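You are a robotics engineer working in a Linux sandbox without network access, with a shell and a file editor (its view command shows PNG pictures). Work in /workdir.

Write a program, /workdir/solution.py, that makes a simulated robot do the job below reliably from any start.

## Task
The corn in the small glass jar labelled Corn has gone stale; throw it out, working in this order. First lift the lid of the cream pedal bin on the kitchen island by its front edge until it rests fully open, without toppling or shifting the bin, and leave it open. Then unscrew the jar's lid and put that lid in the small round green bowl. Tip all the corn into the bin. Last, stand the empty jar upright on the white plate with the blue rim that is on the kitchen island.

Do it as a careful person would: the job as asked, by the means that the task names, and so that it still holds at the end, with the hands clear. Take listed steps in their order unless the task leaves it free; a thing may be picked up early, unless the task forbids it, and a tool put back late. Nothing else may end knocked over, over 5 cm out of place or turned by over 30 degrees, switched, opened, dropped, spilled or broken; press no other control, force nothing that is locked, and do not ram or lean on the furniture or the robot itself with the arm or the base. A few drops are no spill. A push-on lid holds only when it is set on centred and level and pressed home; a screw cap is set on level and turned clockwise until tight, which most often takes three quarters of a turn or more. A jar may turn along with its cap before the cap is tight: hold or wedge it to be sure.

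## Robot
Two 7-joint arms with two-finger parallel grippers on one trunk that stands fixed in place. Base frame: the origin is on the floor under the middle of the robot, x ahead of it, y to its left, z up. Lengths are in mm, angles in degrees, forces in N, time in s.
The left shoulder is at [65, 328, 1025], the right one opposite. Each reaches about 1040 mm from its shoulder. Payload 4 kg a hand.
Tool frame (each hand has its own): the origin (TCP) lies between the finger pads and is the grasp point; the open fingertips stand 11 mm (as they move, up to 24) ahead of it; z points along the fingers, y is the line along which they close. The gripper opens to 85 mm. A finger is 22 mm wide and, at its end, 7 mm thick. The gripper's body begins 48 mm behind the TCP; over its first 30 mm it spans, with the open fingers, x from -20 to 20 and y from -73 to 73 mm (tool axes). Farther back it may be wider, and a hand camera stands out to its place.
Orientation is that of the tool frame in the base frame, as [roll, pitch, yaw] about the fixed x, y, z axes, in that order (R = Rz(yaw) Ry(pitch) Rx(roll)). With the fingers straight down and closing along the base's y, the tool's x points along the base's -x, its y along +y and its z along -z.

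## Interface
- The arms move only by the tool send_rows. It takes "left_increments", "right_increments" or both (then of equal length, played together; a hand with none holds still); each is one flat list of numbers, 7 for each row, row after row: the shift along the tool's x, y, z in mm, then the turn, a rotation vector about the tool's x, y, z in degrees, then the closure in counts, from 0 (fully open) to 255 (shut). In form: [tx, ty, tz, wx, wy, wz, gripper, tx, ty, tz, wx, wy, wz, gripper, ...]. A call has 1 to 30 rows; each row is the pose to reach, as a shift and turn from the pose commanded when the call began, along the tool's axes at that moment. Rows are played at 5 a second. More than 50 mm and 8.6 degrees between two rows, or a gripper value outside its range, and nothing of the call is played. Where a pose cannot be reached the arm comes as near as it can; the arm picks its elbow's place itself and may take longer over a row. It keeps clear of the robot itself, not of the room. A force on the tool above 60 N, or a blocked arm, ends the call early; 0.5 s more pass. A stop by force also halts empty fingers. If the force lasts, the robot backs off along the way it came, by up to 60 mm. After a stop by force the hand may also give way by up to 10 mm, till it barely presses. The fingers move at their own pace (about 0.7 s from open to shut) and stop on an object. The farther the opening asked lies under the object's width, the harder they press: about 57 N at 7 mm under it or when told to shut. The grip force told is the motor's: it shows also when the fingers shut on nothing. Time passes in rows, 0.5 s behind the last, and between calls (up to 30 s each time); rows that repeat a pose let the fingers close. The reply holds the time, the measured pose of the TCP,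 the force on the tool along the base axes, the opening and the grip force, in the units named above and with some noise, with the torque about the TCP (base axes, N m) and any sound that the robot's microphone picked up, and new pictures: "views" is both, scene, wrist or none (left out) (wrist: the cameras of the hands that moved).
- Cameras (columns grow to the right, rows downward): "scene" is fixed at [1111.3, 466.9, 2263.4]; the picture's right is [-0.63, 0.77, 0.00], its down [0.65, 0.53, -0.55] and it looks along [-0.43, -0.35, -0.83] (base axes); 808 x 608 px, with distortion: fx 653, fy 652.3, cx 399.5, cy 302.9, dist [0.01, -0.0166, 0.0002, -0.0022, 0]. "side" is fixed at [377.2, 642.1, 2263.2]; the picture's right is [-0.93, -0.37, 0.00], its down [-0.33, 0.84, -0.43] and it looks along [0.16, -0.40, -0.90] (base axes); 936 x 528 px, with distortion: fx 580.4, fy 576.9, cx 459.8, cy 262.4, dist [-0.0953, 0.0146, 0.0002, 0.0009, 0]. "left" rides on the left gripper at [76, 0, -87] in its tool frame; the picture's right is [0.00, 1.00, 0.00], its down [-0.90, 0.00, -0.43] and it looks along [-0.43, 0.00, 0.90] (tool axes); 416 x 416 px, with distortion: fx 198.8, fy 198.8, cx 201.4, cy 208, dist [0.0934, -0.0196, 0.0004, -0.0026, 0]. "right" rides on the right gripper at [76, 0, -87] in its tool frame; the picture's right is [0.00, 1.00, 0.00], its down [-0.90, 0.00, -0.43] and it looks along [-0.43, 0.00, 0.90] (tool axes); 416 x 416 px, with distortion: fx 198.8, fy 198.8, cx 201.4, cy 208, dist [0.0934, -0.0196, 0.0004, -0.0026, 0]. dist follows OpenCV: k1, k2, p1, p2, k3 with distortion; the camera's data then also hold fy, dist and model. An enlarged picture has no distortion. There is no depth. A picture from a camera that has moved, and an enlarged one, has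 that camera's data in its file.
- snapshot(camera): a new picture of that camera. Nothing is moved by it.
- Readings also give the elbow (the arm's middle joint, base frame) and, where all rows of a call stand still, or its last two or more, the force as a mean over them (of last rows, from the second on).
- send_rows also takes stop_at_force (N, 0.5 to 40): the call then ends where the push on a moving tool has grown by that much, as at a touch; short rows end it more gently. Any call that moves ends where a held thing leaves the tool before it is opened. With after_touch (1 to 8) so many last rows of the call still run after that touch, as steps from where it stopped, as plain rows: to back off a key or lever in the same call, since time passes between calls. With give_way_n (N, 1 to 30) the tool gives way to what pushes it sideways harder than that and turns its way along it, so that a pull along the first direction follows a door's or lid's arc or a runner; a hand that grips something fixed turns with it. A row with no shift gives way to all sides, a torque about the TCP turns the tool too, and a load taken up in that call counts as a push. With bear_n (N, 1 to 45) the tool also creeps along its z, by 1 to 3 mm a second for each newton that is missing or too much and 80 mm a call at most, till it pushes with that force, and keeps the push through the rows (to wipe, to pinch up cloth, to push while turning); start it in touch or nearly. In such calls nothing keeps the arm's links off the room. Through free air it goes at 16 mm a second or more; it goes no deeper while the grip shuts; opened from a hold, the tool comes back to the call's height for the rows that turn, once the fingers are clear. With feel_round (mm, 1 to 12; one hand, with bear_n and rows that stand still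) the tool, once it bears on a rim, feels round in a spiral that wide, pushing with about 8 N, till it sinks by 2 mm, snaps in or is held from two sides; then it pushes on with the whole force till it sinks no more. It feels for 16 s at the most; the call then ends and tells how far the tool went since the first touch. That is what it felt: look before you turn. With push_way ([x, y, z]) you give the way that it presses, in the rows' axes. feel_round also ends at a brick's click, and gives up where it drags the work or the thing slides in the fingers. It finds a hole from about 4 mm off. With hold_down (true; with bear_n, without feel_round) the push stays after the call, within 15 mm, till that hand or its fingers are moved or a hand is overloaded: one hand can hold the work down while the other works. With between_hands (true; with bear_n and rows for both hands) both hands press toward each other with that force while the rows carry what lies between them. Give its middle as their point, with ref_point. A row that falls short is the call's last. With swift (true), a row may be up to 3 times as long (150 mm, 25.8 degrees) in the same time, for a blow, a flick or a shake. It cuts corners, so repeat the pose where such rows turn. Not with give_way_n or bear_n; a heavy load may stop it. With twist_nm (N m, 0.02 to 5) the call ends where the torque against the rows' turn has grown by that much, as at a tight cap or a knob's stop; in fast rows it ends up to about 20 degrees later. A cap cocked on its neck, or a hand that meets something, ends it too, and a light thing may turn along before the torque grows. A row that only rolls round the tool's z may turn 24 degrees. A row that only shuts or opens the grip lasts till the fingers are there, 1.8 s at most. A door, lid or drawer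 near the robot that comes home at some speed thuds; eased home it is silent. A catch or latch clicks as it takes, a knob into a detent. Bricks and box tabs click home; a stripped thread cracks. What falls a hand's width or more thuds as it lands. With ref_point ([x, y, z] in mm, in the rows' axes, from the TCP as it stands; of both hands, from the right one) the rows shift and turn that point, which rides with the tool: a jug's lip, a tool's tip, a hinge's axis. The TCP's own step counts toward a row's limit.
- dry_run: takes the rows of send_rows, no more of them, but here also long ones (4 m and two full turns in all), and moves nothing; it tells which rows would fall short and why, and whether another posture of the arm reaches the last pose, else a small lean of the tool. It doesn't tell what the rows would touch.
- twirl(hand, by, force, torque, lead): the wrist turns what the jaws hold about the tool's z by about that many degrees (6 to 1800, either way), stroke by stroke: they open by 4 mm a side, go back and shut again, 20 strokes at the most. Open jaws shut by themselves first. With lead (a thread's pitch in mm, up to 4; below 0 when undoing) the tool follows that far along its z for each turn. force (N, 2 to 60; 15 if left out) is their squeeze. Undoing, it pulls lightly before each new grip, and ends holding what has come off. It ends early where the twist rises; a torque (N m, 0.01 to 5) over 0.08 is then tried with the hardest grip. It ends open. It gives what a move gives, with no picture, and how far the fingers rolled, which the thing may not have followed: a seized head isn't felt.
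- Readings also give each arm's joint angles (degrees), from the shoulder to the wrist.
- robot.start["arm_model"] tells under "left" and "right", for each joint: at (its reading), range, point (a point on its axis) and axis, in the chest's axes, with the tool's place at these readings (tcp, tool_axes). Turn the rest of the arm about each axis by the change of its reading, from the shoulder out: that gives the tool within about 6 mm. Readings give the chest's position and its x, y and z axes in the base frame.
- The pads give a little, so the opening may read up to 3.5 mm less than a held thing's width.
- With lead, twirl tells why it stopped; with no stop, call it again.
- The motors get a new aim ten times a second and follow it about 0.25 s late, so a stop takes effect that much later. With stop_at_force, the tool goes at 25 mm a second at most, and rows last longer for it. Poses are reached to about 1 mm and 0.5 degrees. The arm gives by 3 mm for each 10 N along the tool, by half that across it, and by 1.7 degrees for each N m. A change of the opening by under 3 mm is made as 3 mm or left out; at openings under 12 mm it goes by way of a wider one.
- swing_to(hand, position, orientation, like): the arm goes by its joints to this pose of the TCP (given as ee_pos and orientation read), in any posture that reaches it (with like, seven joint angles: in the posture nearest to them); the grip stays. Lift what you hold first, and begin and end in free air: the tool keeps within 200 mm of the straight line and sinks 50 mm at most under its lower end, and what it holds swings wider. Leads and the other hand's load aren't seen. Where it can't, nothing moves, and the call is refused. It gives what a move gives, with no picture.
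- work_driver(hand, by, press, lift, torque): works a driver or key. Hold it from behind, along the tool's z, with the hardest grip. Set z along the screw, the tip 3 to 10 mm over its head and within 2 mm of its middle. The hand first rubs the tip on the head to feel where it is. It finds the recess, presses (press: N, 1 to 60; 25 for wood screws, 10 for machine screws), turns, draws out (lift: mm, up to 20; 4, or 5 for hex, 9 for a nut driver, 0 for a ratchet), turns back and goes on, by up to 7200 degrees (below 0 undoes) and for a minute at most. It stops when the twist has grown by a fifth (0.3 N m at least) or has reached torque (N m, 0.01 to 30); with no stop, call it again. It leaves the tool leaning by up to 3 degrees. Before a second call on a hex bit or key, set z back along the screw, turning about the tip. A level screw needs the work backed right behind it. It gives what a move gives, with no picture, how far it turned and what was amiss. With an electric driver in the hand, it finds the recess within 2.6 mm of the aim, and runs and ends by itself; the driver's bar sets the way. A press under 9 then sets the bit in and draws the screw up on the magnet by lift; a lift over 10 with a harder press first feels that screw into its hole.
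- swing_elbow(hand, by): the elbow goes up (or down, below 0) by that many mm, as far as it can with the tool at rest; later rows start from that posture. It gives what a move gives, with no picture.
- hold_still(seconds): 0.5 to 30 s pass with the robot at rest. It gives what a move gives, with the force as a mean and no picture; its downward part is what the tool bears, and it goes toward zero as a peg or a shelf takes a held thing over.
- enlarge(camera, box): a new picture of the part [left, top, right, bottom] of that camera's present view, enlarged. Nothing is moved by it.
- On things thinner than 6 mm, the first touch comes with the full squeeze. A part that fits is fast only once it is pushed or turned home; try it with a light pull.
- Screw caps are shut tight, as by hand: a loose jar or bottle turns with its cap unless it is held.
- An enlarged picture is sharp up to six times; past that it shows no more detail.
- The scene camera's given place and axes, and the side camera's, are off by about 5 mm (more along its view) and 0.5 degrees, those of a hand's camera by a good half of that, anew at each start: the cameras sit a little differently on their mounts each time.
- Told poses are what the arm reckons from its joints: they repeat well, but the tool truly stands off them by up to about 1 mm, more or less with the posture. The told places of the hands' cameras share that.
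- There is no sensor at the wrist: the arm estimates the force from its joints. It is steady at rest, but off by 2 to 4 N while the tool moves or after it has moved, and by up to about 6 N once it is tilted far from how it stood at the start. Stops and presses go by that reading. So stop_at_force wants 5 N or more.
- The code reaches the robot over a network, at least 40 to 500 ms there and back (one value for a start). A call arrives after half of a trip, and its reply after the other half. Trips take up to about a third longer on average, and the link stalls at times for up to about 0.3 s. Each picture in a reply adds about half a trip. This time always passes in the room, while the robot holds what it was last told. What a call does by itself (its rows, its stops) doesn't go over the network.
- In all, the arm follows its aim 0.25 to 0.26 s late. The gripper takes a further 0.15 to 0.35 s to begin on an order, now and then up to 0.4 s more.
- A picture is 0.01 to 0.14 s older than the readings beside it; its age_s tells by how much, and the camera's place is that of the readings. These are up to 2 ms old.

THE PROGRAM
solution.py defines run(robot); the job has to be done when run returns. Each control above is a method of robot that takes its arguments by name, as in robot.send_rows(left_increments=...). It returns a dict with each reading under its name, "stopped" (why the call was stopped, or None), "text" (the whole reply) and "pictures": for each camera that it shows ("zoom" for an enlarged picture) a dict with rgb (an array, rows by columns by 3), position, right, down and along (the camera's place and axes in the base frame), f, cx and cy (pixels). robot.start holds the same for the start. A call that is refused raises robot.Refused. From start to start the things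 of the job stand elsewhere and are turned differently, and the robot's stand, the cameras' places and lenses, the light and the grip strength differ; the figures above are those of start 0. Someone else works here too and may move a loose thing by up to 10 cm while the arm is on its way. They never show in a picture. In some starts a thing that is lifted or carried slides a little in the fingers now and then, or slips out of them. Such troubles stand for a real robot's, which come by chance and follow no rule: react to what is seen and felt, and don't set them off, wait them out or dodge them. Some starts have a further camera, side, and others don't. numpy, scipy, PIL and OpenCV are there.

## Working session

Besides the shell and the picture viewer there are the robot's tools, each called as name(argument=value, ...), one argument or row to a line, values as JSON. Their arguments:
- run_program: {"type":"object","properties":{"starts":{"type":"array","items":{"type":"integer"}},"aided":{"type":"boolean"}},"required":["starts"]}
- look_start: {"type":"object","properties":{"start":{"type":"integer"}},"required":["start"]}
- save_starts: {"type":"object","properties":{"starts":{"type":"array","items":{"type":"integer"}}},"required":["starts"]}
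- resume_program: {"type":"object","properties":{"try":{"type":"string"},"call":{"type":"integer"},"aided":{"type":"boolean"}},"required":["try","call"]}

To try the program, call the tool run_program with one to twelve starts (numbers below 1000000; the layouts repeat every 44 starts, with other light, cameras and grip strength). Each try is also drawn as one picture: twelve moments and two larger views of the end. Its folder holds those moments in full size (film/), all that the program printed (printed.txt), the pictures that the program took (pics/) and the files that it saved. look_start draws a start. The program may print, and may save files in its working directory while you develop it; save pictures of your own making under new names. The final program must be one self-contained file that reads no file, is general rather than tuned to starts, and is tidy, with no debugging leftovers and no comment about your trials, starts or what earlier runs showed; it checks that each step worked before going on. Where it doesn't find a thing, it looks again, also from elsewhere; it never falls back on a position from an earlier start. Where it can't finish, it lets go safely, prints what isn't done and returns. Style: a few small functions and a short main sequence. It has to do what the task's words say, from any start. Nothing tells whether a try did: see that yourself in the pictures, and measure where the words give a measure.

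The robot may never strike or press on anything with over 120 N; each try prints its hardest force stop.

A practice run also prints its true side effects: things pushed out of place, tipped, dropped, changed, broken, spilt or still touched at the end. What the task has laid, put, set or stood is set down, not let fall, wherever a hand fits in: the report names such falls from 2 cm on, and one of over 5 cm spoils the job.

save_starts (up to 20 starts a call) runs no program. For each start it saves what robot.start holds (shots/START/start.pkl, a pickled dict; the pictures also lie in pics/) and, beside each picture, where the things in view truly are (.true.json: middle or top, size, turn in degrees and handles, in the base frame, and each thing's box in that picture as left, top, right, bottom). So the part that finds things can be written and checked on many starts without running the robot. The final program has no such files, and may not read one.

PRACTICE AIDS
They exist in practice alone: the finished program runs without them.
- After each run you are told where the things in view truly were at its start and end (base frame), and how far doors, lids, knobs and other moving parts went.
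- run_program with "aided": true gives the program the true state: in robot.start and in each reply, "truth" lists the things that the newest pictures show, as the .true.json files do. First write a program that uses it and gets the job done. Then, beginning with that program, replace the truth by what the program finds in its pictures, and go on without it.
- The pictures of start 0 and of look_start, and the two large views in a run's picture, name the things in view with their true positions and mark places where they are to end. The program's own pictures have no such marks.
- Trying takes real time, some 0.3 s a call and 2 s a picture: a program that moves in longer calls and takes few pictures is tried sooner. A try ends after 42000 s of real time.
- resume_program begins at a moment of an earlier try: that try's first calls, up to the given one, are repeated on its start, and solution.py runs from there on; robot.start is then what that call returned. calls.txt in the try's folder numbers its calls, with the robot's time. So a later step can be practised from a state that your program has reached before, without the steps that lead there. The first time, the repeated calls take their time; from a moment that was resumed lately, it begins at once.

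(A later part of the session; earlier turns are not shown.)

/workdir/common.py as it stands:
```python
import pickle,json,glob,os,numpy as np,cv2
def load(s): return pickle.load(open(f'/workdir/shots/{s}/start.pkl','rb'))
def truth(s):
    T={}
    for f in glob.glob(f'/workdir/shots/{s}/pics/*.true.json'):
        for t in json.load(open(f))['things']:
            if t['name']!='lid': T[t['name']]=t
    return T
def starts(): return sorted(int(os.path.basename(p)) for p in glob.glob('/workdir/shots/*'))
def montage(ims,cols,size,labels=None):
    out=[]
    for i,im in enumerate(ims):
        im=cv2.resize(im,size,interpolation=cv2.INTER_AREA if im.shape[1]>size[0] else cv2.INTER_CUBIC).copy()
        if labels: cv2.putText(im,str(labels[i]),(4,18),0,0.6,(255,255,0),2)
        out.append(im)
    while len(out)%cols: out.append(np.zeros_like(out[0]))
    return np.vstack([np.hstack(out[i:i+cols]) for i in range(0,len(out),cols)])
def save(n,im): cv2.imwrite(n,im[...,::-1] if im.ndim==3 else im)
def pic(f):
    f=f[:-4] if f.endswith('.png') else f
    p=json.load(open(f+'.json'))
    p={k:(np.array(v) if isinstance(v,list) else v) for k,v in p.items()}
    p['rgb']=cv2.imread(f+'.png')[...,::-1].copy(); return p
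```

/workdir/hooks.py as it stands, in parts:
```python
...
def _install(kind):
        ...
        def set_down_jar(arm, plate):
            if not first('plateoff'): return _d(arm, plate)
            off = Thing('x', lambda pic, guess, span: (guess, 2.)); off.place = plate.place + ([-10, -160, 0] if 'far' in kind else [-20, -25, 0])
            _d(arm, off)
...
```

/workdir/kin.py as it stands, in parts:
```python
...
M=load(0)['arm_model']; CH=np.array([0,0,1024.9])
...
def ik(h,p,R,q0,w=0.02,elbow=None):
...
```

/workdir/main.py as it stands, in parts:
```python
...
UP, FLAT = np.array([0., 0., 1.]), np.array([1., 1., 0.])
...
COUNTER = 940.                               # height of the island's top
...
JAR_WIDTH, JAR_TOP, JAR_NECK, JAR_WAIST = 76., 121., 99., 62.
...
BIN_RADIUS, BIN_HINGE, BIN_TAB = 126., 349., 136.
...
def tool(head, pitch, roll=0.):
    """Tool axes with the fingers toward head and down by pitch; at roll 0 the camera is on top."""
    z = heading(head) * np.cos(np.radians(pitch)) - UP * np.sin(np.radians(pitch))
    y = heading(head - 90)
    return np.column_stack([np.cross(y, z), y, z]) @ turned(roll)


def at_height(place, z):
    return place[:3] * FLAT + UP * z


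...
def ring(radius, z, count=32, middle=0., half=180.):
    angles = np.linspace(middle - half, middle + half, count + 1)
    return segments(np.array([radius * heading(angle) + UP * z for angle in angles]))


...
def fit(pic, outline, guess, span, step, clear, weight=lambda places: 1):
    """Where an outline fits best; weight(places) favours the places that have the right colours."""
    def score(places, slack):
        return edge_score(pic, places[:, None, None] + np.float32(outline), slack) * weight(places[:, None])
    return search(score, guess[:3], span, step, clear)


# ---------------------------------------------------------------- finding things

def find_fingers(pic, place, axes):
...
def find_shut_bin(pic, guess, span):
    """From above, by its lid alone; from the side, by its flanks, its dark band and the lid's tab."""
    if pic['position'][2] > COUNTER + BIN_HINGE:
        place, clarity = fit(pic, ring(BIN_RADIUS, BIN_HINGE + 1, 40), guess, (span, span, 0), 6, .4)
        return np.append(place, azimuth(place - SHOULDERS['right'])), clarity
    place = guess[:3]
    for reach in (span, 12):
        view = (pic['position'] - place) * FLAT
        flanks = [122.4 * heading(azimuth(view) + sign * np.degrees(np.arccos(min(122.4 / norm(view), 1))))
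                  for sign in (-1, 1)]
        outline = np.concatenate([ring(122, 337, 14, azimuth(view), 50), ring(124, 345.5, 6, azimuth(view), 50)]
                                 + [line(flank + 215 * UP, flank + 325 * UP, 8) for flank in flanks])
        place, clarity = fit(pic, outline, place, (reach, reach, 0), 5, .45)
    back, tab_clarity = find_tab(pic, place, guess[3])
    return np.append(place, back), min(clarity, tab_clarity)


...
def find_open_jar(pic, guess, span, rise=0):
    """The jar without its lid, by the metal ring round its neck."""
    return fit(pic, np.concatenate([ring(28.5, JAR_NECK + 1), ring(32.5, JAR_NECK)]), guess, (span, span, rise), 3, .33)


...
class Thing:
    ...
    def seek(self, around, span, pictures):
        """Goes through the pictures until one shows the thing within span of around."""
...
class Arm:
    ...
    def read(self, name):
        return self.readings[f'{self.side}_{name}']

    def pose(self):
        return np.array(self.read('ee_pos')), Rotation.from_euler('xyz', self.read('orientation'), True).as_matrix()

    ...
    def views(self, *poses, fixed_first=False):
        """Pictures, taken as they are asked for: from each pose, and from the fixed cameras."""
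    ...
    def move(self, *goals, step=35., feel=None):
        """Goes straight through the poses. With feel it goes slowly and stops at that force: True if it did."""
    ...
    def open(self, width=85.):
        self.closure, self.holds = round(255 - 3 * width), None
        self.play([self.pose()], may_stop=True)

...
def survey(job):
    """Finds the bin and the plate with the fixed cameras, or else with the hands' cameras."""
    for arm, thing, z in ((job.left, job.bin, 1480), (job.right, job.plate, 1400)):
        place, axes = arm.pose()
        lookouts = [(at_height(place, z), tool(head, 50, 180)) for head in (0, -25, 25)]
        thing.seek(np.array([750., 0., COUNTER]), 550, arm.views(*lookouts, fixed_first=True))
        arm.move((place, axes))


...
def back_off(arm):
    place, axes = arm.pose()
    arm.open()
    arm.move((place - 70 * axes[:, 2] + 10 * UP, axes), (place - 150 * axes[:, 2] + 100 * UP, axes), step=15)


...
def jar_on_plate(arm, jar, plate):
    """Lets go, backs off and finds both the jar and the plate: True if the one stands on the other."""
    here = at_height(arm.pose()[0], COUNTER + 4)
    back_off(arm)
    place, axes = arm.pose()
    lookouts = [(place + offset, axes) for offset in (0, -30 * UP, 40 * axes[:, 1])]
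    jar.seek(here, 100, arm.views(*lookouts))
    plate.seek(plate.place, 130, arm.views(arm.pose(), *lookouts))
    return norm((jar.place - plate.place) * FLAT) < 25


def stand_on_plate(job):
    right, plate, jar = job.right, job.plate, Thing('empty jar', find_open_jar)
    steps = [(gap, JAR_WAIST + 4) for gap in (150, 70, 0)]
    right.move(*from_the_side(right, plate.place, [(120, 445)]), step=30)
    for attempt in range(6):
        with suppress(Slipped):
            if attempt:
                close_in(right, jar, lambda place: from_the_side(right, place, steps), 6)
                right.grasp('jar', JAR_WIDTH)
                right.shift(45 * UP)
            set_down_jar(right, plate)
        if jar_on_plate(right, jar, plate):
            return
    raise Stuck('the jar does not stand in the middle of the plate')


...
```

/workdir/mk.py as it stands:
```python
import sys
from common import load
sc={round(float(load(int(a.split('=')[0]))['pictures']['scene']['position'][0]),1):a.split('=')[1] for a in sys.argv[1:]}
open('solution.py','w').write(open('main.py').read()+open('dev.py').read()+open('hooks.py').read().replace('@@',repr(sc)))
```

run_program(
  starts=[17,18,19,20,21,24],
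  aided=true,
)

```text
start 17: the program ran to its end; ended at 20 s after 13 calls; force stops 0; side effects: none; picture: runs/019_start17/film.png
truly, at the start (base frame, mm): pedal bin lid middle [664.0, 141.0, 1303.0], turned to -0.0 degrees (shut 0.0, open 94.0); corn storage jar middle [654.0, 534.0, 999.0], turned -55.0 degrees; enamel bowl middle [427.0, 272.0, 961.0], turned 30.0 degrees; pedal bin middle [665.0, 141.0, 1112.0], turned -45.0 degrees; plate middle [912.0, -110.0, 949.0], turned 36.0 degrees; lid middle [665.0, 410.0, 1052.0], turned -55.0 degrees; red peas storage jar middle [665.0, 410.0, 999.0], turned -55.0 degrees; lid middle [654.0, 534.0, 1052.0], turned -55.0 degrees; pedal middle [559.0, 35.0, 979.0], turned to -0.0 degrees (shut 0.0, open 6.0); pestle middle [775.0, 370.0, 961.0], turned -135.0 degrees
truly, at the end (base frame, mm): pedal bin lid middle [664.0, 141.0, 1303.0], turned to -0.0 degrees (shut 0.0, open 94.0); corn storage jar middle [654.0, 534.0, 999.0], turned -55.0 degrees; enamel bowl middle [427.0, 272.0, 961.0], turned 30.0 degrees; pedal bin middle [665.0, 141.0, 1112.0], turned -45.0 degrees; plate middle [912.0, -110.0, 949.0], turned 36.0 degrees; lid middle [665.0, 410.0, 1052.0], turned -55.0 degrees; red peas storage jar middle [665.0, 410.0, 999.0], turned -55.0 degrees; lid middle [654.0, 534.0, 1052.0], turned -55.0 degrees; pedal middle [559.0, 35.0, 979.0], turned to -0.0 degrees (shut 0.0, open 6.0); pestle middle [775.0, 370.0, 961.0], turned -135.0 degrees
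truly, parts that move: pedal bin lid turns from 0 (shut) to 94 (open) degrees: -0 at the start, -0 to -0 on the way, -0 at the end; pedal turns from 0 (shut) to 6 (open) degrees: -0 at the start, -0 to -0 on the way, -0 at the end
Not done: finding the bin and the plate, opening the bin, unscrewing the jar, putting its lid in the bowl, tipping the corn into the bin, standing the jar on the plate (the plate is not to be seen).

start 18: the program ran to its end; ended at 219 s after 128 calls; force stops 0; side effects: none; picture: runs/019_start18/film.png
truly, at the start (base frame, mm): pedal bin lid middle [629.0, 247.0, 1303.0], turned to -0.0 degrees (shut 0.0, open 94.0); corn storage jar middle [619.0, 640.0, 999.0], turned -55.0 degrees; enamel bowl middle [451.0, 441.0, 961.0], turned -13.0 degrees; pedal bin middle [629.0, 247.0, 1112.0], turned -45.0 degrees; plate middle [888.0, -17.0, 949.0], turned 6.0 degrees; pedal middle [523.0, 141.0, 979.0], turned to -0.0 degrees (shut 0.0, open 6.0); lid middle [629.0, 516.0, 1052.0], turned -55.0 degrees; red peas storage jar middle [629.0, 516.0, 999.0], turned -55.0 degrees; lid middle [619.0, 640.0, 1052.0], turned -55.0 degrees; pestle middle [740.0, 476.0, 961.0], turned -135.0 degrees
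truly, at the end (base frame, mm): pedal bin lid middle [734.0, 352.0, 1414.0], turned to 94.0 degrees (shut 0.0, open 94.0); corn storage jar middle [890.0, -17.0, 1003.0], turned -145.0 degrees; enamel bowl middle [451.0, 441.0, 961.0], turned -14.0 degrees; pedal bin middle [629.0, 247.0, 1112.0], turned -45.0 degrees; plate middle [888.0, -17.0, 949.0], turned 6.0 degrees; lid middle [451.0, 441.0, 953.0], turned -149.0 degrees; lid middle [629.0, 516.0, 1052.0], turned -55.0 degrees; pedal middle [523.0, 141.0, 979.0], turned to -0.0 degrees (shut 0.0, open 6.0); red peas storage jar middle [629.0, 516.0, 999.0], turned -55.0 degrees; nutmeg grater middle [1004.0, 141.0, 948.0], turned 143.0 degrees; wooden mortar middle [870.0, 304.0, 993.0], turned 135.0 degrees
truly, parts that move: pedal bin lid turns from 0 (shut) to 94 (open) degrees: -0 at the start, -0 to 94 on the way, 94 at the end; pedal turns from 0 (shut) to 6 (open) degrees: -0 at the start, -0 to -0 on the way, -0 at the end

start 19: the program ran to its end; ended at 239 s after 134 calls; force stops 0; side effects: none; picture: runs/019_start19/film.png
truly, at the start (base frame, mm): pedal bin lid middle [699.0, 176.0, 1303.0], turned to -0.0 degrees (shut 0.0, open 94.0); corn storage jar middle [689.0, 569.0, 999.0], turned -55.0 degrees; enamel bowl middle [506.0, 326.0, 961.0], turned -14.0 degrees; pedal bin middle [700.0, 177.0, 1112.0], turned -45.0 degrees; plate middle [949.0, -79.0, 949.0], turned -42.0 degrees; lid middle [700.0, 445.0, 1052.0], turned -55.0 degrees; red peas storage jar middle [700.0, 445.0, 999.0], turned -55.0 degrees; pedal middle [594.0, 71.0, 979.0], turned to -0.0 degrees (shut 0.0, open 6.0); lid middle [689.0, 569.0, 1052.0], turned -55.0 degrees
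truly, at the end (base frame, mm): pedal bin lid middle [805.0, 281.0, 1414.0], turned to 94.0 degrees (shut 0.0, open 94.0); corn storage jar middle [952.0, -82.0, 1003.0], turned -150.0 degrees; enamel bowl middle [512.0, 322.0, 961.0], turned -14.0 degrees; pedal bin middle [700.0, 177.0, 1112.0], turned -45.0 degrees; plate middle [949.0, -79.0, 949.0], turned -42.0 degrees; lid middle [513.0, 321.0, 953.0], turned -139.0 degrees; pedal middle [594.0, 71.0, 979.0], turned to -0.0 degrees (shut 0.0, open 6.0); nutmeg grater middle [1075.0, 71.0, 948.0], turned 143.0 degrees; lid middle [700.0, 445.0, 1052.0], turned -55.0 degrees; wooden mortar middle [940.0, 233.0, 993.0], turned 135.0 degrees; red peas storage jar middle [700.0, 445.0, 999.0], turned -55.0 degrees
truly, parts that move: pedal bin lid turns from 0 (shut) to 94 (open) degrees: -0 at the start, -0 to 94 on the way, 94 at the end; pedal turns from 0 (shut) to 6 (open) degrees: -0 at the start, -0 to -0 on the way, -0 at the end

start 20: the program ran to its end; ended at 214 s after 131 calls; force stops 0; side effects: none; picture: runs/019_start20/film.png
truly, at the start (base frame, mm): pedal bin lid middle [664.0, 211.0, 1303.0], turned to -0.0 degrees (shut 0.0, open 94.0); corn storage jar middle [654.0, 605.0, 999.0], turned -55.0 degrees; enamel bowl middle [469.0, 397.0, 961.0], turned -54.0 degrees; pedal bin middle [665.0, 212.0, 1112.0], turned -45.0 degrees; plate middle [971.0, -104.0, 949.0], turned 141.0 degrees; pedal middle [559.0, 106.0, 979.0], turned to -0.0 degrees (shut 0.0, open 6.0); lid middle [665.0, 481.0, 1052.0], turned -55.0 degrees; red peas storage jar middle [665.0, 481.0, 999.0], turned -55.0 degrees; lid middle [654.0, 605.0, 1052.0], turned -55.0 degrees
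truly, at the end (base frame, mm): pedal bin lid middle [769.0, 317.0, 1414.0], turned to 94.0 degrees (shut 0.0, open 94.0); corn storage jar middle [971.0, -102.0, 1003.0], turned -151.0 degrees; enamel bowl middle [467.0, 385.0, 961.0], turned -53.0 degrees; pedal bin middle [665.0, 212.0, 1112.0], turned -45.0 degrees; plate middle [971.0, -104.0, 949.0], turned 141.0 degrees; lid middle [467.0, 385.0, 953.0], turned -145.0 degrees; lid middle [665.0, 481.0, 1052.0], turned -55.0 degrees; nutmeg grater middle [1039.0, 106.0, 948.0], turned 143.0 degrees; red peas storage jar middle [665.0, 481.0, 999.0], turned -55.0 degrees; pedal middle [559.0, 106.0, 979.0], turned to -0.0 degrees (shut 0.0, open 6.0); wooden mortar middle [905.0, 269.0, 993.0], turned 135.0 degrees
truly, parts that move: pedal bin lid turns from 0 (shut) to 94 (open) degrees: -0 at the start, -0 to 94 on the way, 94 at the end; pedal turns from 0 (shut) to 6 (open) degrees: -0 at the start, -0 to -0 on the way, -0 at the end; fifth stool seat turns from -175 (shut) to 175 (open) degrees: 86 at the start, 86 to 86 on the way, 86 at the end

start 21: the program ran to its end; ended at 234 s after 125 calls; force stops 0; side effects: island corn broken; island plate is still touched; island corn was dropped, not set down; picture: runs/019_start21/film.png
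truly, at the start (base frame, mm): pedal bin lid middle [699.0, 176.0, 1303.0], turned to -0.0 degrees (shut 0.0, open 94.0); corn storage jar middle [689.0, 569.0, 999.0], turned -55.0 degrees; enamel bowl middle [508.0, 344.0, 961.0], turned -99.0 degrees; pedal bin middle [700.0, 177.0, 1112.0], turned -45.0 degrees; plate middle [902.0, -95.0, 949.0], turned -116.0 degrees; lid middle [700.0, 445.0, 1052.0], turned -55.0 degrees; red peas storage jar middle [700.0, 445.0, 999.0], turned -55.0 degrees; pedal middle [594.0, 71.0, 979.0], turned to -0.0 degrees (shut 0.0, open 6.0); lid middle [689.0, 569.0, 1052.0], turned -55.0 degrees
truly, at the end (base frame, mm): pedal bin lid middle [805.0, 281.0, 1414.0], turned to 94.0 degrees (shut 0.0, open 94.0); corn storage jar middle [-113561.0, 111700.0, -59955.0], turned -167.0 degrees; enamel bowl middle [509.0, 344.0, 961.0], turned -99.0 degrees; pedal bin middle [700.0, 177.0, 1112.0], turned -45.0 degrees; plate middle [905.0, -89.0, 949.0], turned -113.0 degrees; nutmeg grater middle [1075.0, 71.0, 948.0], turned 143.0 degrees; nutmeg middle [1195.0, 106.0, 950.0], turned 135.0 degrees; cocoa ball middle [1138.0, 177.0, 956.0], turned 135.0 degrees; lid middle [511.0, 343.0, 953.0], turned -141.0 degrees; wooden mortar middle [940.0, 233.0, 993.0], turned 135.0 degrees; lid middle [700.0, 445.0, 1052.0], turned -55.0 degrees; red peas storage jar middle [700.0, 445.0, 999.0], turned -55.0 degrees; oval dish middle [1485.0, -170.0, 981.0], turned 135.0 degrees
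truly, parts that move: pedal bin lid turns from 0 (shut) to 94 (open) degrees: -0 at the start, -0 to 94 on the way, 94 at the end; pedal turns from 0 (shut) to 6 (open) degrees: -0 at the start, -0 to -0 on the way, -0 at the end; left island drawer slides from 0 (shut) to 343 (open) mm: 0 at the start, 0 to 0 on the way, 0 at the end
Not done: standing the jar on the plate (the right arm cannot reach [1125.  -59. 1010.]).

start 24: the program ran to its end; ended at 223 s after 121 calls; force stops 0; side effects: none; picture: runs/019_start24/film.png
truly, at the start (base frame, mm): pedal bin lid middle [664.0, 211.0, 1303.0], turned to -0.0 degrees (shut 0.0, open 94.0); corn storage jar middle [654.0, 605.0, 999.0], turned -55.0 degrees; enamel bowl middle [493.0, 370.0, 961.0], turned -71.0 degrees; pedal bin middle [665.0, 212.0, 1112.0], turned -45.0 degrees; plate middle [839.0, 1.0, 949.0], turned -48.0 degrees; pedal middle [559.0, 106.0, 979.0], turned to -0.0 degrees (shut 0.0, open 6.0); lid middle [665.0, 481.0, 1052.0], turned -55.0 degrees; red peas storage jar middle [665.0, 481.0, 999.0], turned -55.0 degrees; lid middle [654.0, 605.0, 1052.0], turned -55.0 degrees
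truly, at the end (base frame, mm): pedal bin lid middle [769.0, 317.0, 1414.0], turned to 94.0 degrees (shut 0.0, open 94.0); corn storage jar middle [832.0, -1.0, 1003.0], turned -143.0 degrees; enamel bowl middle [494.0, 370.0, 961.0], turned -71.0 degrees; pedal bin middle [665.0, 212.0, 1112.0], turned -45.0 degrees; plate middle [839.0, 1.0, 949.0], turned -48.0 degrees; pedal middle [559.0, 106.0, 979.0], turned to -0.0 degrees (shut 0.0, open 6.0); lid middle [494.0, 369.0, 953.0], turned -145.0 degrees; lid middle [665.0, 481.0, 1052.0], turned -55.0 degrees; red peas storage jar middle [665.0, 481.0, 999.0], turned -55.0 degrees; wooden mortar middle [905.0, 269.0, 993.0], turned 135.0 degrees; nutmeg grater middle [1039.0, 106.0, 948.0], turned 143.0 degrees
truly, parts that move: pedal bin lid turns from 0 (shut) to 94 (open) degrees: -0 at the start, -0 to 94 on the way, 94 at the end; pedal turns from 0 (shut) to 6 (open) degrees: -0 at the start, -0 to -0 on the way, -0 at the end
```

```bash
cd /workdir && sed 's/ q \[[^]]*\]//' runs/019_start17/dev.txt | cut -c1-150; echo; sed 's/ q \[[^]]*\]//' runs/019_start21/dev.txt | awk '/^1[0-9] open_bin/,/unscrew\/take_jar\/seek/' | cut -c1-170 | head -24; echo;  sed 's/ q \[[^]]*\]//' runs/019_start21/dev.txt | awk '/stand_on_plate/,0' | cut -c1-190; ls runs/019_start21/pics | grep png | tail -12 | tr '\n' ' '; ls runs/019_start17/pics | grep png | tr '\n' ' '
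```

```text
SCENARIO nofixed,binshort60,lidback,plateoff
     SEE find_fingers cam [ 298  336 1215] -> [ 372.4  337.1 1128.6] err  score [1.8] 0.03s
     SEE find_fingers cam [ 298 -336 1215] -> [ 375.4 -335.2 1127.4] err  score [1.67] 0.03s
     SEE find_shut_bin cam [ 542 -334 2329] -> [ 180.  -570.   940.   -64.6] err [-485.  -711.     0.  -109.6] score [0.0] 0.27s
     SEE find_shut_bin cam [1103  697 2006] -> [ 180.  -570.   940.   -64.6] err [-485.  -711.     0.  -109.6] score [0.0] 0.23s
3 survey/seek/views/move 5.2 l [373.5, 335.9, 1480.0] op 85.2 
     SEE find_shut_bin cam [ 261  335 1498] -> [1251.7 -422.   940.    -4.5] err [ 586.7 -563.     0.   -49.5] score [1.29] 0.19s
5 survey/move 9.8 l [374.5, 336.0, 1130.0] op 85.2 
     SEE find_plate cam [ 542 -334 2329] -> [ 180. -570.  940.] err [-732. -460.    0.] score [0.0] 0.28s
     SEE find_plate cam [1103  697 2006] -> [ 180. -570.  940.] err [-732. -460.    0.] score [0.0] 0.29s
8 survey/seek/views/move 14.2 r [373.0, -335.0, 1400.2] op 85.2 
     SEE find_plate cam [ 257 -337 1418] -> [ 913.1 -116.2  940. ] err [ 1.1 -6.2  0. ] score [0.57] 0.27s
10 survey/seek/views/move 16.6 r [373.6, -336.6, 1400.0] op 85.2 
     SEE find_plate cam [ 268 -288 1417] -> [ 910.9 -116.2  940. ] err [-1.1 -6.2  0. ] score [0.89] 0.26s
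12 survey/seek/views/move 19.7 r [374.1, -334.8, 1400.2] op 85.2 
     SEE find_plate cam [ 269 -386 1417] -> [ 912.6 -116.2  940. ] err [ 0.6 -6.2  0. ] score [0.48] 0.27s

10 open_bin/close_in/close_in/move 13.7 l [523.8, 65.0, 1263.2] op 85.2 
     SEE find_shut_bin cam [ 438   51 1187] -> [702.  175.7 940.   44.9] err [ 2.  -1.3  0.  -0.1] score [1.61] 0.07s
12 open_bin/raise_bin_lid/open 16.4 l [523.9, 64.9, 1263.2] op 0.0 
13 open_bin/raise_bin_lid/move 19.7 l [583.3, 76.3, 1263.3] op 0.0 
14 open_bin/raise_bin_lid/move 25.3 l [751.3, 239.8, 1540.9] op 0.0 
15 open_bin/raise_bin_lid/shift/move 27.1 l [622.5, 192.4, 1479.9] op 0.0 
16 open_bin/raise_bin_lid/open 29.2 l [622.3, 192.2, 1480.0] op 85.2 
17 open_bin/move 31.2 l [473.1, 306.7, 1438.6] op 85.2 
     SEE bin_lid_angle cam [ 367  290 1397] -> 85.2 err 85.3 score [] 0.06s
19 open_bin/move 34.4 l [690.5, 212.1, 1515.9] op 85.2 
20 open_bin/raise_bin_lid/raise_bin_lid/open 36.1 l [690.1, 212.1, 1515.8] op 0.0 
21 open_bin/raise_bin_lid/raise_bin_lid/move 39.2 l [741.0, 228.1, 1538.1] op 0.0 
22 open_bin/raise_bin_lid/raise_bin_lid/move 41.5 l [780.4, 265.4, 1540.6] op 0.0 
23 open_bin/raise_bin_lid/raise_bin_lid/shift/move 43.3 l [654.9, 219.6, 1474.6] op 0.0 
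24 open_bin/raise_bin_lid/raise_bin_lid/open 45.3 l [654.9, 218.9, 1474.5] op 84.8 
25 open_bin/move 47.8 l [472.9, 306.9, 1440.4] op 84.8 
     SEE bin_lid_angle cam [ 367  290 1399] -> 94.0 err 94.0 score [] 0.06s
27 unscrew/take_jar/seek/views/move 50.9 l [399.2, 505.3, 1229.1] op 84.8 

100 stand_on_plate/move 196.4 r [783.4, -133.3, 1383.0] op 73.2 
     SEE find_open_jar cam [ 700 -157 1462] -> [ 785.7 -134.1 1321.1] err [ 1.7 -2.1 -0.9] score [1.67] 0.05s
102 stand_on_plate/set_down_jar/set_down_jar/close_in/close_in/move 200.1 r [687.7, -276.8, 1072.2] op 73.2 
104 stand_on_plate/set_down_jar/set_down_jar/close_in/close_in/move 202.7 r [788.2, -269.5, 1046.7] op 73.2 
106 stand_on_plate/set_down_jar/set_down_jar/close_in/close_in/move 208.1 r [886.2, -261.5, 1042.7] op 73.2 
108 stand_on_plate/set_down_jar/set_down_jar/lower/shift/move 212.4 r [886.3, -262.6, 997.0] op 73.2 stopped in row 14 (right hand): the force on the tool change
109 stand_on_plate/jar_on_plate/back_off/open 213.8 r [886.5, -261.6, 997.7] op 85.2 
110 stand_on_plate/jar_on_plate/back_off/move 217.2 r [736.8, -273.9, 1095.1] op 85.2  heard: crash
111 stand_on_plate/jar_on_plate/seek/views/move 218.2 r [737.2, -274.0, 1095.0] op 85.2 
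     SEE find_open_jar cam [ 650 -282 1173] -> [ 966.5 -212.4  944. ] err [ 114527.5 -111912.4   60970. ] score [0.88] 0.05s
113 stand_on_plate/jar_on_plate/seek/views/move 219.9 r [736.9, -274.2, 1066.0] op 85.2 
     SEE find_open_jar cam [ 650 -282 1144] -> [ 978.5 -239.4  944. ] err [ 114539.5 -111939.4   60970. ] score [1.07] 0.04s
115 stand_on_plate/jar_on_plate/seek/views/move 221.4 r [736.9, -273.9, 1065.7] op 85.2 
     SEE find_plate cam [ 650 -282 1144] -> [901.9 -97.4 940. ] err [-0.1 -2.4  0. ] score [1.66] 0.06s
117 stand_on_plate/close_in/close_in/move 223.8 r [829.1, -253.8, 1008.8] op 85.2 
     SEE find_open_jar cam [ 742 -263 1088] -> [1085.8 -156.5  944. ] err [ 114646.8 -111856.5   60970. ] score [1.36] 0.06s
119 stand_on_plate/close_in/close_in/move 226.7 r [937.6, -181.1, 1008.8] op 85.2 
     SEE find_open_jar cam [ 852 -197 1088] -> [1092.6 -106.2  944. ] err [ 114653.6 -111806.2   60970. ] score [1.02] 0.06s
121 stand_on_plate/close_in/close_in/move 228.4 r [945.9, -138.9, 1010.9] op 85.2 
     SEE find_open_jar cam [ 861 -158 1090] -> [1170.6 -155.7  944. ] err [ 114731.6 -111855.7   60970. ] score [0.98] 0.06s
123 stand_on_plate/close_in/close_in/seek/views/move 229.9 r [945.7, -138.4, 1010.6] op 85.2 
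     SEE find_open_jar cam [ 861 -158 1090] -> [1270.7  -22.6  944. ] err [ 114831.7 -111722.6   60970. ] score [1.46] 0.20s
125 stand_on_plate/close_in/close_in/move 233.5 r [1074.2, -81.5, 1010.5] op 85.2  right hand out of reach, approached as far as the arm can: row 5 (row 5: joint 4 at its end (1 is at the sh
123_right.png 125_right.png 127_right.png 130_right.png 132_right.png 138_right.png 140_right.png 142_right.png 144_right.png 147_right.png 149_right.png 151_right.png 000_left.png 000_right.png 000_scene.png 000_side.png 001_scene.png 002_side.png 004_left.png 007_scene.png 008_side.png 010_right.png 013_right.png 015_right.png 
```

```bash
cd /workdir && python3 - <<'E'
s=open('main.py').read()
def rep(a,b):
    global s
    assert s.count(a)==1,(s.count(a),a)
    s=s.replace(a,b)
rep('''# ---------------------------------------------------------------- finding things
''','''def steepness(pic, z):
    """A weight against places from which a level ring at height z looks like a straight edge."""
    def weight(places):
        way = pic['position'] - places[:, 0] - z * UP
        return np.clip(2.5 * way[:, 2] / norm(way, axis=1), 0, 1) ** 2
    return weight


# ---------------------------------------------------------------- finding things
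''')
rep('''        place, clarity = fit(pic, ring(BIN_RADIUS, BIN_HINGE + 1, 40), guess, (span, span, 0), 6, .4)
''','''        outline = ring(BIN_RADIUS, BIN_HINGE + 1, 40)
        place, clarity = fit(pic, outline, guess, (span, span, 0), 6, .4, steepness(pic, BIN_HINGE))
''')
rep('''    return fit(pic, np.concatenate([ring(28.5, JAR_NECK + 1), ring(32.5, JAR_NECK)]), guess, (span, span, rise), 3, .33)
''','''    outline = np.concatenate([ring(28.5, JAR_NECK + 1), ring(32.5, JAR_NECK)])
    return fit(pic, outline, guess, (span, span, rise), 3, .33, steepness(pic, JAR_NECK))
''')
rep('''    for arm, thing, z in ((job.left, job.bin, 1480), (job.right, job.plate, 1400)):
        place, axes = arm.pose()
        lookouts = [(at_height(place, z), tool(head, 50, 180)) for head in (0, -25, 25)]
        thing.seek(np.array([750., 0., COUNTER]), 550, arm.views(*lookouts, fixed_first=True))
        arm.move((place, axes))
''','''    for arm, thing in ((job.left, job.bin), (job.right, job.plate)):
        place, axes = arm.pose()
        lookouts = [(np.array([x, place[1], 1500]), tool(head, 45, 180))
                    for x, head in ((place[0], 0), (650, 0), (650, -30), (650, 30))]
        thing.seek(np.array([750., 0., COUNTER]), 550, arm.views(*lookouts, fixed_first=True))
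        arm.move((at_height(place, arm.pose()[0][2]), arm.pose()[1]), (place, axes))
''')
rep('''    here = at_height(arm.pose()[0], COUNTER + 4)
    back_off(arm)
    place, axes = arm.pose()
    lookouts = [(place + offset, axes) for offset in (0, -30 * UP, 40 * axes[:, 1])]
    jar.seek(here, 100, arm.views(*lookouts))
''','''    here, span = at_height(arm.pose()[0], COUNTER + 4), 30 if arm.holds else 100
    back_off(arm)
    place, axes = arm.pose()
    lookouts = [(place + offset, axes) for offset in (0, 40 * UP, 40 * axes[:, 1])]
    jar.seek(here, span, arm.views(*lookouts))
''')
rep('''    steps = [(gap, JAR_WAIST + 4) for gap in (150, 70, 0)]
''','''    steps = [(gap, JAR_WAIST + z) for gap, z in ((150, 100), (70, 35), (0, 4))]
''')
open('main.py','w').write(s)
s=open('hooks.py').read()
s=s.replace("[-10, -160, 0] if 'far'","[-140, 25, 0] if 'far'")
open('hooks.py','w').write(s)
E
python3 mk.py 17=nofixed,binshort60,lidback,plateoff 23=nofixed,plateofffar 25=stopA 27=stopB 28=stopC 29=stopD
```

```text
(no output)
```

run_program(
  starts=[17,23,25,27,28,29],
  aided=true,
)

```text
start 17: the program ran to its end; ended at 19 s after 10 calls; force stops 0; side effects: none; picture: runs/020_start17/film.png
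truly, at the start (base frame, mm): pedal bin lid middle [664.0, 141.0, 1303.0], turned to -0.0 degrees (shut 0.0, open 94.0); corn storage jar middle [654.0, 534.0, 999.0], turned -55.0 degrees; enamel bowl middle [427.0, 272.0, 961.0], turned 30.0 degrees; pedal bin middle [665.0, 141.0, 1112.0], turned -45.0 degrees; plate middle [912.0, -110.0, 949.0], turned 36.0 degrees; lid middle [665.0, 410.0, 1052.0], turned -55.0 degrees; red peas storage jar middle [665.0, 410.0, 999.0], turned -55.0 degrees; lid middle [654.0, 534.0, 1052.0], turned -55.0 degrees; pedal middle [559.0, 35.0, 979.0], turned to -0.0 degrees (shut 0.0, open 6.0); pestle middle [775.0, 370.0, 961.0], turned -135.0 degrees
truly, at the end (base frame, mm): pedal bin lid middle [664.0, 141.0, 1303.0], turned to -0.0 degrees (shut 0.0, open 94.0); corn storage jar middle [654.0, 534.0, 999.0], turned -55.0 degrees; enamel bowl middle [427.0, 272.0, 961.0], turned 30.0 degrees; pedal bin middle [665.0, 141.0, 1112.0], turned -45.0 degrees; plate middle [912.0, -110.0, 949.0], turned 36.0 degrees; lid middle [665.0, 410.0, 1052.0], turned -55.0 degrees; red peas storage jar middle [665.0, 410.0, 999.0], turned -55.0 degrees; lid middle [654.0, 534.0, 1052.0], turned -55.0 degrees; pedal middle [559.0, 35.0, 979.0], turned to -0.0 degrees (shut 0.0, open 6.0); pestle middle [775.0, 370.0, 961.0], turned -135.0 degrees
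truly, parts that move: pedal bin lid turns from 0 (shut) to 94 (open) degrees: -0 at the start, -0 to -0 on the way, -0 at the end; pedal turns from 0 (shut) to 6 (open) degrees: -0 at the start, -0 to -0 on the way, -0 at the end
Not done: finding the bin and the plate, opening the bin, unscrewing the jar, putting its lid in the bowl, tipping the corn into the bin, standing the jar on the plate (the right arm cannot reach [ 650. -336. 1500.]).

start 23: the program ran to its end; ended at 18 s after 10 calls; force stops 0; side effects: none; picture: runs/020_start23/film.png
truly, at the start (base frame, mm): pedal bin lid middle [664.0, 70.0, 1303.0], turned to -0.0 degrees (shut 0.0, open 94.0); corn storage jar middle [586.0, 400.0, 999.0], turned -40.0 degrees; enamel bowl middle [472.0, 220.0, 961.0], turned -165.0 degrees; pedal bin middle [665.0, 71.0, 1112.0], turned -45.0 degrees; plate middle [966.0, -245.0, 949.0], turned -85.0 degrees; lid middle [586.0, 400.0, 1052.0], turned -40.0 degrees; lid middle [665.0, 339.0, 1052.0], turned -55.0 degrees; red peas storage jar middle [665.0, 339.0, 999.0], turned -55.0 degrees; pedal middle [559.0, -35.0, 979.0], turned to -0.0 degrees (shut 0.0, open 6.0); pestle middle [775.0, 299.0, 961.0], turned -135.0 degrees
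truly, at the end (base frame, mm): pedal bin lid middle [664.0, 70.0, 1303.0], turned to -0.0 degrees (shut 0.0, open 94.0); corn storage jar middle [586.0, 400.0, 999.0], turned -40.0 degrees; enamel bowl middle [472.0, 220.0, 961.0], turned -165.0 degrees; pedal bin middle [665.0, 71.0, 1112.0], turned -45.0 degrees; plate middle [966.0, -245.0, 949.0], turned -85.0 degrees; lid middle [586.0, 400.0, 1052.0], turned -40.0 degrees; lid middle [665.0, 339.0, 1052.0], turned -55.0 degrees; red peas storage jar middle [665.0, 339.0, 999.0], turned -55.0 degrees; pedal middle [559.0, -35.0, 979.0], turned to -0.0 degrees (shut 0.0, open 6.0); pestle middle [775.0, 299.0, 961.0], turned -135.0 degrees
truly, parts that move: pedal bin lid turns from 0 (shut) to 94 (open) degrees: -0 at the start, -0 to -0 on the way, -0 at the end; pedal turns from 0 (shut) to 6 (open) degrees: -0 at the start, -0 to -0 on the way, -0 at the end
Not done: finding the bin and the plate, opening the bin, unscrewing the jar, putting its lid in the bowl, tipping the corn into the bin, standing the jar on the plate (the right arm cannot reach [ 650. -335. 1500.]).

start 25: the program ran to its end; ended at 78 s after 39 calls; force stops 0; side effects: none; picture: runs/020_start25/film.png
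truly, at the start (base frame, mm): pedal bin lid middle [664.0, 70.0, 1303.0], turned to -0.0 degrees (shut 0.0, open 94.0); corn storage jar middle [654.0, 463.0, 999.0], turned -55.0 degrees; enamel bowl middle [486.0, 225.0, 961.0], turned 146.0 degrees; pedal bin middle [665.0, 71.0, 1112.0], turned -45.0 degrees; plate middle [972.0, -293.0, 949.0], turned -162.0 degrees; lid middle [665.0, 339.0, 1052.0], turned -55.0 degrees; lid middle [654.0, 463.0, 1052.0], turned -55.0 degrees; red peas storage jar middle [665.0, 339.0, 999.0], turned -55.0 degrees; pedal middle [559.0, -35.0, 979.0], turned to -0.0 degrees (shut 0.0, open 6.0); pestle middle [775.0, 299.0, 961.0], turned -135.0 degrees
truly, at the end (base frame, mm): pedal bin lid middle [769.0, 175.0, 1414.0], turned to 94.0 degrees (shut 0.0, open 94.0); corn storage jar middle [654.0, 462.0, 999.0], turned -83.0 degrees; enamel bowl middle [486.0, 225.0, 961.0], turned 146.0 degrees; pedal bin middle [665.0, 71.0, 1112.0], turned -45.0 degrees; plate middle [972.0, -293.0, 949.0], turned -162.0 degrees; lid middle [654.0, 462.0, 1052.0], turned -83.0 degrees; lid middle [665.0, 339.0, 1052.0], turned -55.0 degrees; red peas storage jar middle [665.0, 339.0, 999.0], turned -55.0 degrees; water jug middle [810.0, 471.0, 1013.0], turned -135.0 degrees; pestle middle [775.0, 299.0, 961.0], turned -135.0 degrees; pedal middle [559.0, -35.0, 979.0], turned to -0.0 degrees (shut 0.0, open 6.0); orange half middle [1014.0, 414.0, 973.0], turned 135.0 degrees; swizzle paddle middle [986.0, 251.0, 945.0], turned 139.0 degrees; wooden mortar middle [905.0, 127.0, 993.0], turned 135.0 degrees
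truly, parts that move: pedal bin lid turns from 0 (shut) to 94 (open) degrees: -0 at the start, -0 to 94 on the way, 94 at the end; pedal turns from 0 (shut) to 6 (open) degrees: -0 at the start, -0 to -0 on the way, -0 at the end
Not done: unscrewing the jar, putting its lid in the bowl, tipping the corn into the bin, standing the jar on the plate (forced).

start 27: the program ran to its end; ended at 101 s after 51 calls; force stops 0; side effects: none; picture: runs/020_start27/film.png
truly, at the start (base frame, mm): pedal bin lid middle [664.0, -1.0, 1303.0], turned to -0.0 degrees (shut 0.0, open 94.0); corn storage jar middle [628.0, 371.0, 999.0], turned -41.0 degrees; enamel bowl middle [468.0, 208.0, 961.0], turned -55.0 degrees; pedal bin middle [665.0, 0.0, 1112.0], turned -45.0 degrees; plate middle [963.0, -300.0, 949.0], turned -67.0 degrees; lid middle [628.0, 371.0, 1052.0], turned -41.0 degrees; lid middle [665.0, 269.0, 1052.0], turned -55.0 degrees; red peas storage jar middle [665.0, 269.0, 999.0], turned -55.0 degrees; pedal middle [559.0, -106.0, 979.0], turned to -0.0 degrees (shut 0.0, open 6.0)
truly, at the end (base frame, mm): pedal bin lid middle [769.0, 105.0, 1414.0], turned to 94.0 degrees (shut 0.0, open 94.0); corn storage jar middle [953.0, -312.0, 1003.0], turned -133.0 degrees; enamel bowl middle [468.0, 208.0, 961.0], turned -55.0 degrees; pedal bin middle [665.0, 0.0, 1112.0], turned -45.0 degrees; plate middle [963.0, -300.0, 949.0], turned -68.0 degrees; lid middle [953.0, -312.0, 1056.0], turned -133.0 degrees; lid middle [665.0, 269.0, 1052.0], turned -55.0 degrees; pedal middle [559.0, -106.0, 979.0], turned to -0.0 degrees (shut 0.0, open 6.0); red peas storage jar middle [665.0, 269.0, 999.0], turned -55.0 degrees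; nutmeg grater middle [1039.0, -106.0, 948.0], turned 143.0 degrees; wooden mortar middle [905.0, 57.0, 993.0], turned 135.0 degrees
truly, parts that move: pedal bin lid turns from 0 (shut) to 94 (open) degrees: -0 at the start, -0 to 94 on the way, 94 at the end; pedal turns from 0 (shut) to 6 (open) degrees: -0 at the start, -0 to -0 on the way, -0 at the end
Not done: unscrewing the jar, putting its lid in the bowl, tipping the corn into the bin, standing the jar on the plate (forced).

start 28: the program ran to its end; ended at 132 s after 58 calls; force stops 0; side effects: none; picture: runs/020_start28/film.png
truly, at the start (base frame, mm): pedal bin lid middle [664.0, -1.0, 1303.0], turned to -0.0 degrees (shut 0.0, open 94.0); corn storage jar middle [654.0, 392.0, 999.0], turned -55.0 degrees; enamel bowl middle [483.0, 196.0, 961.0], turned 143.0 degrees; pedal bin middle [665.0, 0.0, 1112.0], turned -45.0 degrees; plate middle [945.0, -259.0, 949.0], turned -49.0 degrees; lid middle [654.0, 392.0, 1052.0], turned -55.0 degrees; lid middle [665.0, 269.0, 1052.0], turned -55.0 degrees; red peas storage jar middle [665.0, 269.0, 999.0], turned -55.0 degrees; pedal middle [559.0, -106.0, 979.0], turned to -0.0 degrees (shut 0.0, open 6.0)
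truly, at the end (base frame, mm): pedal bin lid middle [769.0, 105.0, 1414.0], turned to 94.0 degrees (shut 0.0, open 94.0); corn storage jar middle [954.0, -252.0, 1003.0], turned -152.0 degrees; enamel bowl middle [483.0, 196.0, 961.0], turned 142.0 degrees; pedal bin middle [665.0, 0.0, 1112.0], turned -45.0 degrees; plate middle [945.0, -259.0, 949.0], turned -49.0 degrees; lid middle [483.0, 196.0, 953.0], turned -127.0 degrees; lid middle [665.0, 269.0, 1052.0], turned -55.0 degrees; red peas storage jar middle [665.0, 269.0, 999.0], turned -55.0 degrees; pedal middle [559.0, -106.0, 979.0], turned to -0.0 degrees (shut 0.0, open 6.0); nutmeg grater middle [1039.0, -106.0, 948.0], turned 143.0 degrees; pestle middle [775.0, 228.0, 961.0], turned -135.0 degrees; wooden mortar middle [905.0, 57.0, 993.0], turned 135.0 degrees; water jug middle [810.0, 400.0, 1013.0], turned -135.0 degrees; cocoa ball middle [1103.0, 0.0, 956.0], turned 135.0 degrees; nutmeg middle [1160.0, -71.0, 950.0], turned 135.0 degrees
truly, parts that move: pedal bin lid turns from 0 (shut) to 94 (open) degrees: -0 at the start, -0 to 94 on the way, 94 at the end; pedal turns from 0 (shut) to 6 (open) degrees: -0 at the start, -0 to -0 on the way, -0 at the end
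Not done: putting its lid in the bowl, tipping the corn into the bin, standing the jar on the plate (forced).

start 29: the program ran to its end; ended at 201 s after 92 calls; force stops 0; side effects: none; picture: runs/020_start29/film.png
truly, at the start (base frame, mm): pedal bin lid middle [664.0, 211.0, 1303.0], turned to -0.0 degrees (shut 0.0, open 94.0); corn storage jar middle [654.0, 605.0, 999.0], turned -55.0 degrees; enamel bowl middle [482.0, 394.0, 961.0], turned 148.0 degrees; pedal bin middle [665.0, 212.0, 1112.0], turned -45.0 degrees; plate middle [942.0, -127.0, 949.0], turned -112.0 degrees; pedal middle [559.0, 106.0, 979.0], turned to -0.0 degrees (shut 0.0, open 6.0); lid middle [665.0, 481.0, 1052.0], turned -55.0 degrees; red peas storage jar middle [665.0, 481.0, 999.0], turned -55.0 degrees; lid middle [654.0, 605.0, 1052.0], turned -55.0 degrees
truly, at the end (base frame, mm): pedal bin lid middle [769.0, 317.0, 1414.0], turned to 94.0 degrees (shut 0.0, open 94.0); corn storage jar middle [925.0, -141.0, 1003.0], turned -152.0 degrees; enamel bowl middle [482.0, 394.0, 961.0], turned 148.0 degrees; pedal bin middle [665.0, 212.0, 1112.0], turned -45.0 degrees; plate middle [942.0, -127.0, 949.0], turned -112.0 degrees; lid middle [482.0, 394.0, 953.0], turned -138.0 degrees; lid middle [665.0, 481.0, 1052.0], turned -55.0 degrees; red peas storage jar middle [665.0, 481.0, 999.0], turned -55.0 degrees; pedal middle [559.0, 106.0, 979.0], turned to -0.0 degrees (shut 0.0, open 6.0); nutmeg grater middle [1039.0, 106.0, 948.0], turned 143.0 degrees
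truly, parts that move: pedal bin lid turns from 0 (shut) to 94 (open) degrees: -0 at the start, -0 to 94 on the way, 94 at the end; pedal turns from 0 (shut) to 6 (open) degrees: -0 at the start, -0 to -0 on the way, -0 at the end
Not done: tipping the corn into the bin, standing the jar on the plate (forced).
```

```bash
cd /workdir && for s in 17 23; do sed 's/ q \[[^]]*\]//' runs/020_start$s/dev.txt | grep -v "\[0.0\]" | cut -c1-150 | tail -n +4; done; python3 - <<'E'
from kin import *
import main as Mn
np.set_printoptions(precision=0,suppress=True)
for h,y in(('left',335),('right',-335)):
    q=np.array(M[h]['at'],float)
    for x,z,head,p in((373,1500,0,45),(450,1500,-30,35),(620,1420,0,40),(620,1420,30,40)):
        q,e=ik(h,np.array([x,y,z],float),Mn.tool(head,p,180),q,w=.005); print(h,x,z,head,q,round(e,1))
E
```

```text
3 survey/seek/views/move 5.1 l [373.3, 335.7, 1499.8] op 85.2 
     SEE find_shut_bin cam [ 259  334 1508] -> [662.6 145.4 940.   38.4] err [-2.4  4.4  0.  -6.6] score [1.07] 0.19s
5 survey/move 9.2 l [374.3, 336.5, 1128.8] op 85.2 
8 survey/seek/views/move 13.9 r [373.6, -334.8, 1500.4] op 85.2 
     SEE find_plate cam [ 256 -336 1507] -> [ 912.  -116.7  940. ] err [-0.  -6.7  0. ] score [0.65] 0.24s
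10 survey/seek/views/move 18.4 r [523.3, -335.6, 1499.0] op 85.2  right hand out of reach, approached as far as the arm can: row 5 (row 5: joint 7 at 
3 survey/seek/views/move 4.9 l [374.3, 336.1, 1499.3] op 85.1 
     SEE find_shut_bin cam [ 261  336 1504] -> [667.5  73.  940.   33.6] err [  2.5   2.    0.  -11.4] score [1.11] 0.19s
5 survey/move 8.8 l [374.1, 334.7, 1129.8] op 85.1 
8 survey/seek/views/move 13.6 r [372.6, -335.5, 1500.3] op 85.1 
     SEE find_plate cam [ 259 -335 1505] -> [ 965.1 -243.2  940. ] err [-0.9  1.8  0. ] score [0.82] 0.27s
10 survey/seek/views/move 18.0 r [524.5, -334.9, 1499.3] op 85.1  right hand out of reach, approached as far as the arm can: row 5 (row 5: joint 7 at 
left 373 1500 0 [ 92. -15.  30.  37.  52. 116. 160.] 0.0
left 450 1500 -30 [116. -33.  26.  43.  63. 107. 175.] 0.0
left 620 1420 0 [139. -34.  60.  48.  81.  98. 153.] 0.0
left 620 1420 30 [165. -31.  84.  37.  98. 109. 135.] 0.0
right 373 1500 0 [ 95. -15.  30.  37.  55. 117. 159.] 0.0
right 450 1500 -30 [ 84.  -2.  45.  44.  53. 102. 140.] 0.0
right 620 1420 0 [133. -28.  74.  48.  63.  89. 157.] 0.0
right 620 1420 30 [142. -48.  31.  47.  90. 106. 175.] 21.3
```

```bash
cd /workdir && python3 - <<'E'
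s=open('main.py').read()
i=s.index("    for arm, thing in ((job.left, job.bin)"); j=s.index("\n\n# ---",i)
s=s[:i]+'''    for arm, thing, offset, pitch in ((job.left, job.bin, (0, 0, 370), 45), (job.right, job.plate, (250, 0, 120), 60)):
        place, axes = arm.pose()
        lookouts = [(place + offset, tool(head, pitch, 180)) for head in (0, -25, 15)]
        thing.seek(np.array([750., 0., COUNTER]), 550, arm.views(*lookouts, fixed_first=True))
        arm.move((place, axes))
'''+s[j:]
open('main.py','w').write(s)
from kin import *
import main as Mn
np.set_printoptions(precision=0,suppress=True)
for h,p,pitch in(('left',[373,335,1499],45),('right',[623,-335,1249],60)):
    q=np.array(M[h]['at'],float)
    for head in(0,-25,15):
        q,e=ik(h,np.array(p,float),Mn.tool(head,pitch,180),q,w=.005); print(h,head,q,round(e,1))
E
python3 mk.py 17=nofixed,binshort60,lidback,plateoff 23=nofixed,plateofffar
```

```text
left 0 [ 92. -15.  30.  37.  52. 116. 160.] 0.0
left -25 [103. -23.  29.  35.  50. 117. 175.] 4.8
left 15 [ 85.  -9.  32.  36.  53. 117. 152.] 0.0
right 0 [137. -39.  76.  61.  63.  95. 148.] 0.0
right -25 [148. -36.  88.  57.  68. 101. 125.] 0.0
right 15 [135. -44.  68.  60.  64.  97. 163.] 0.0
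```

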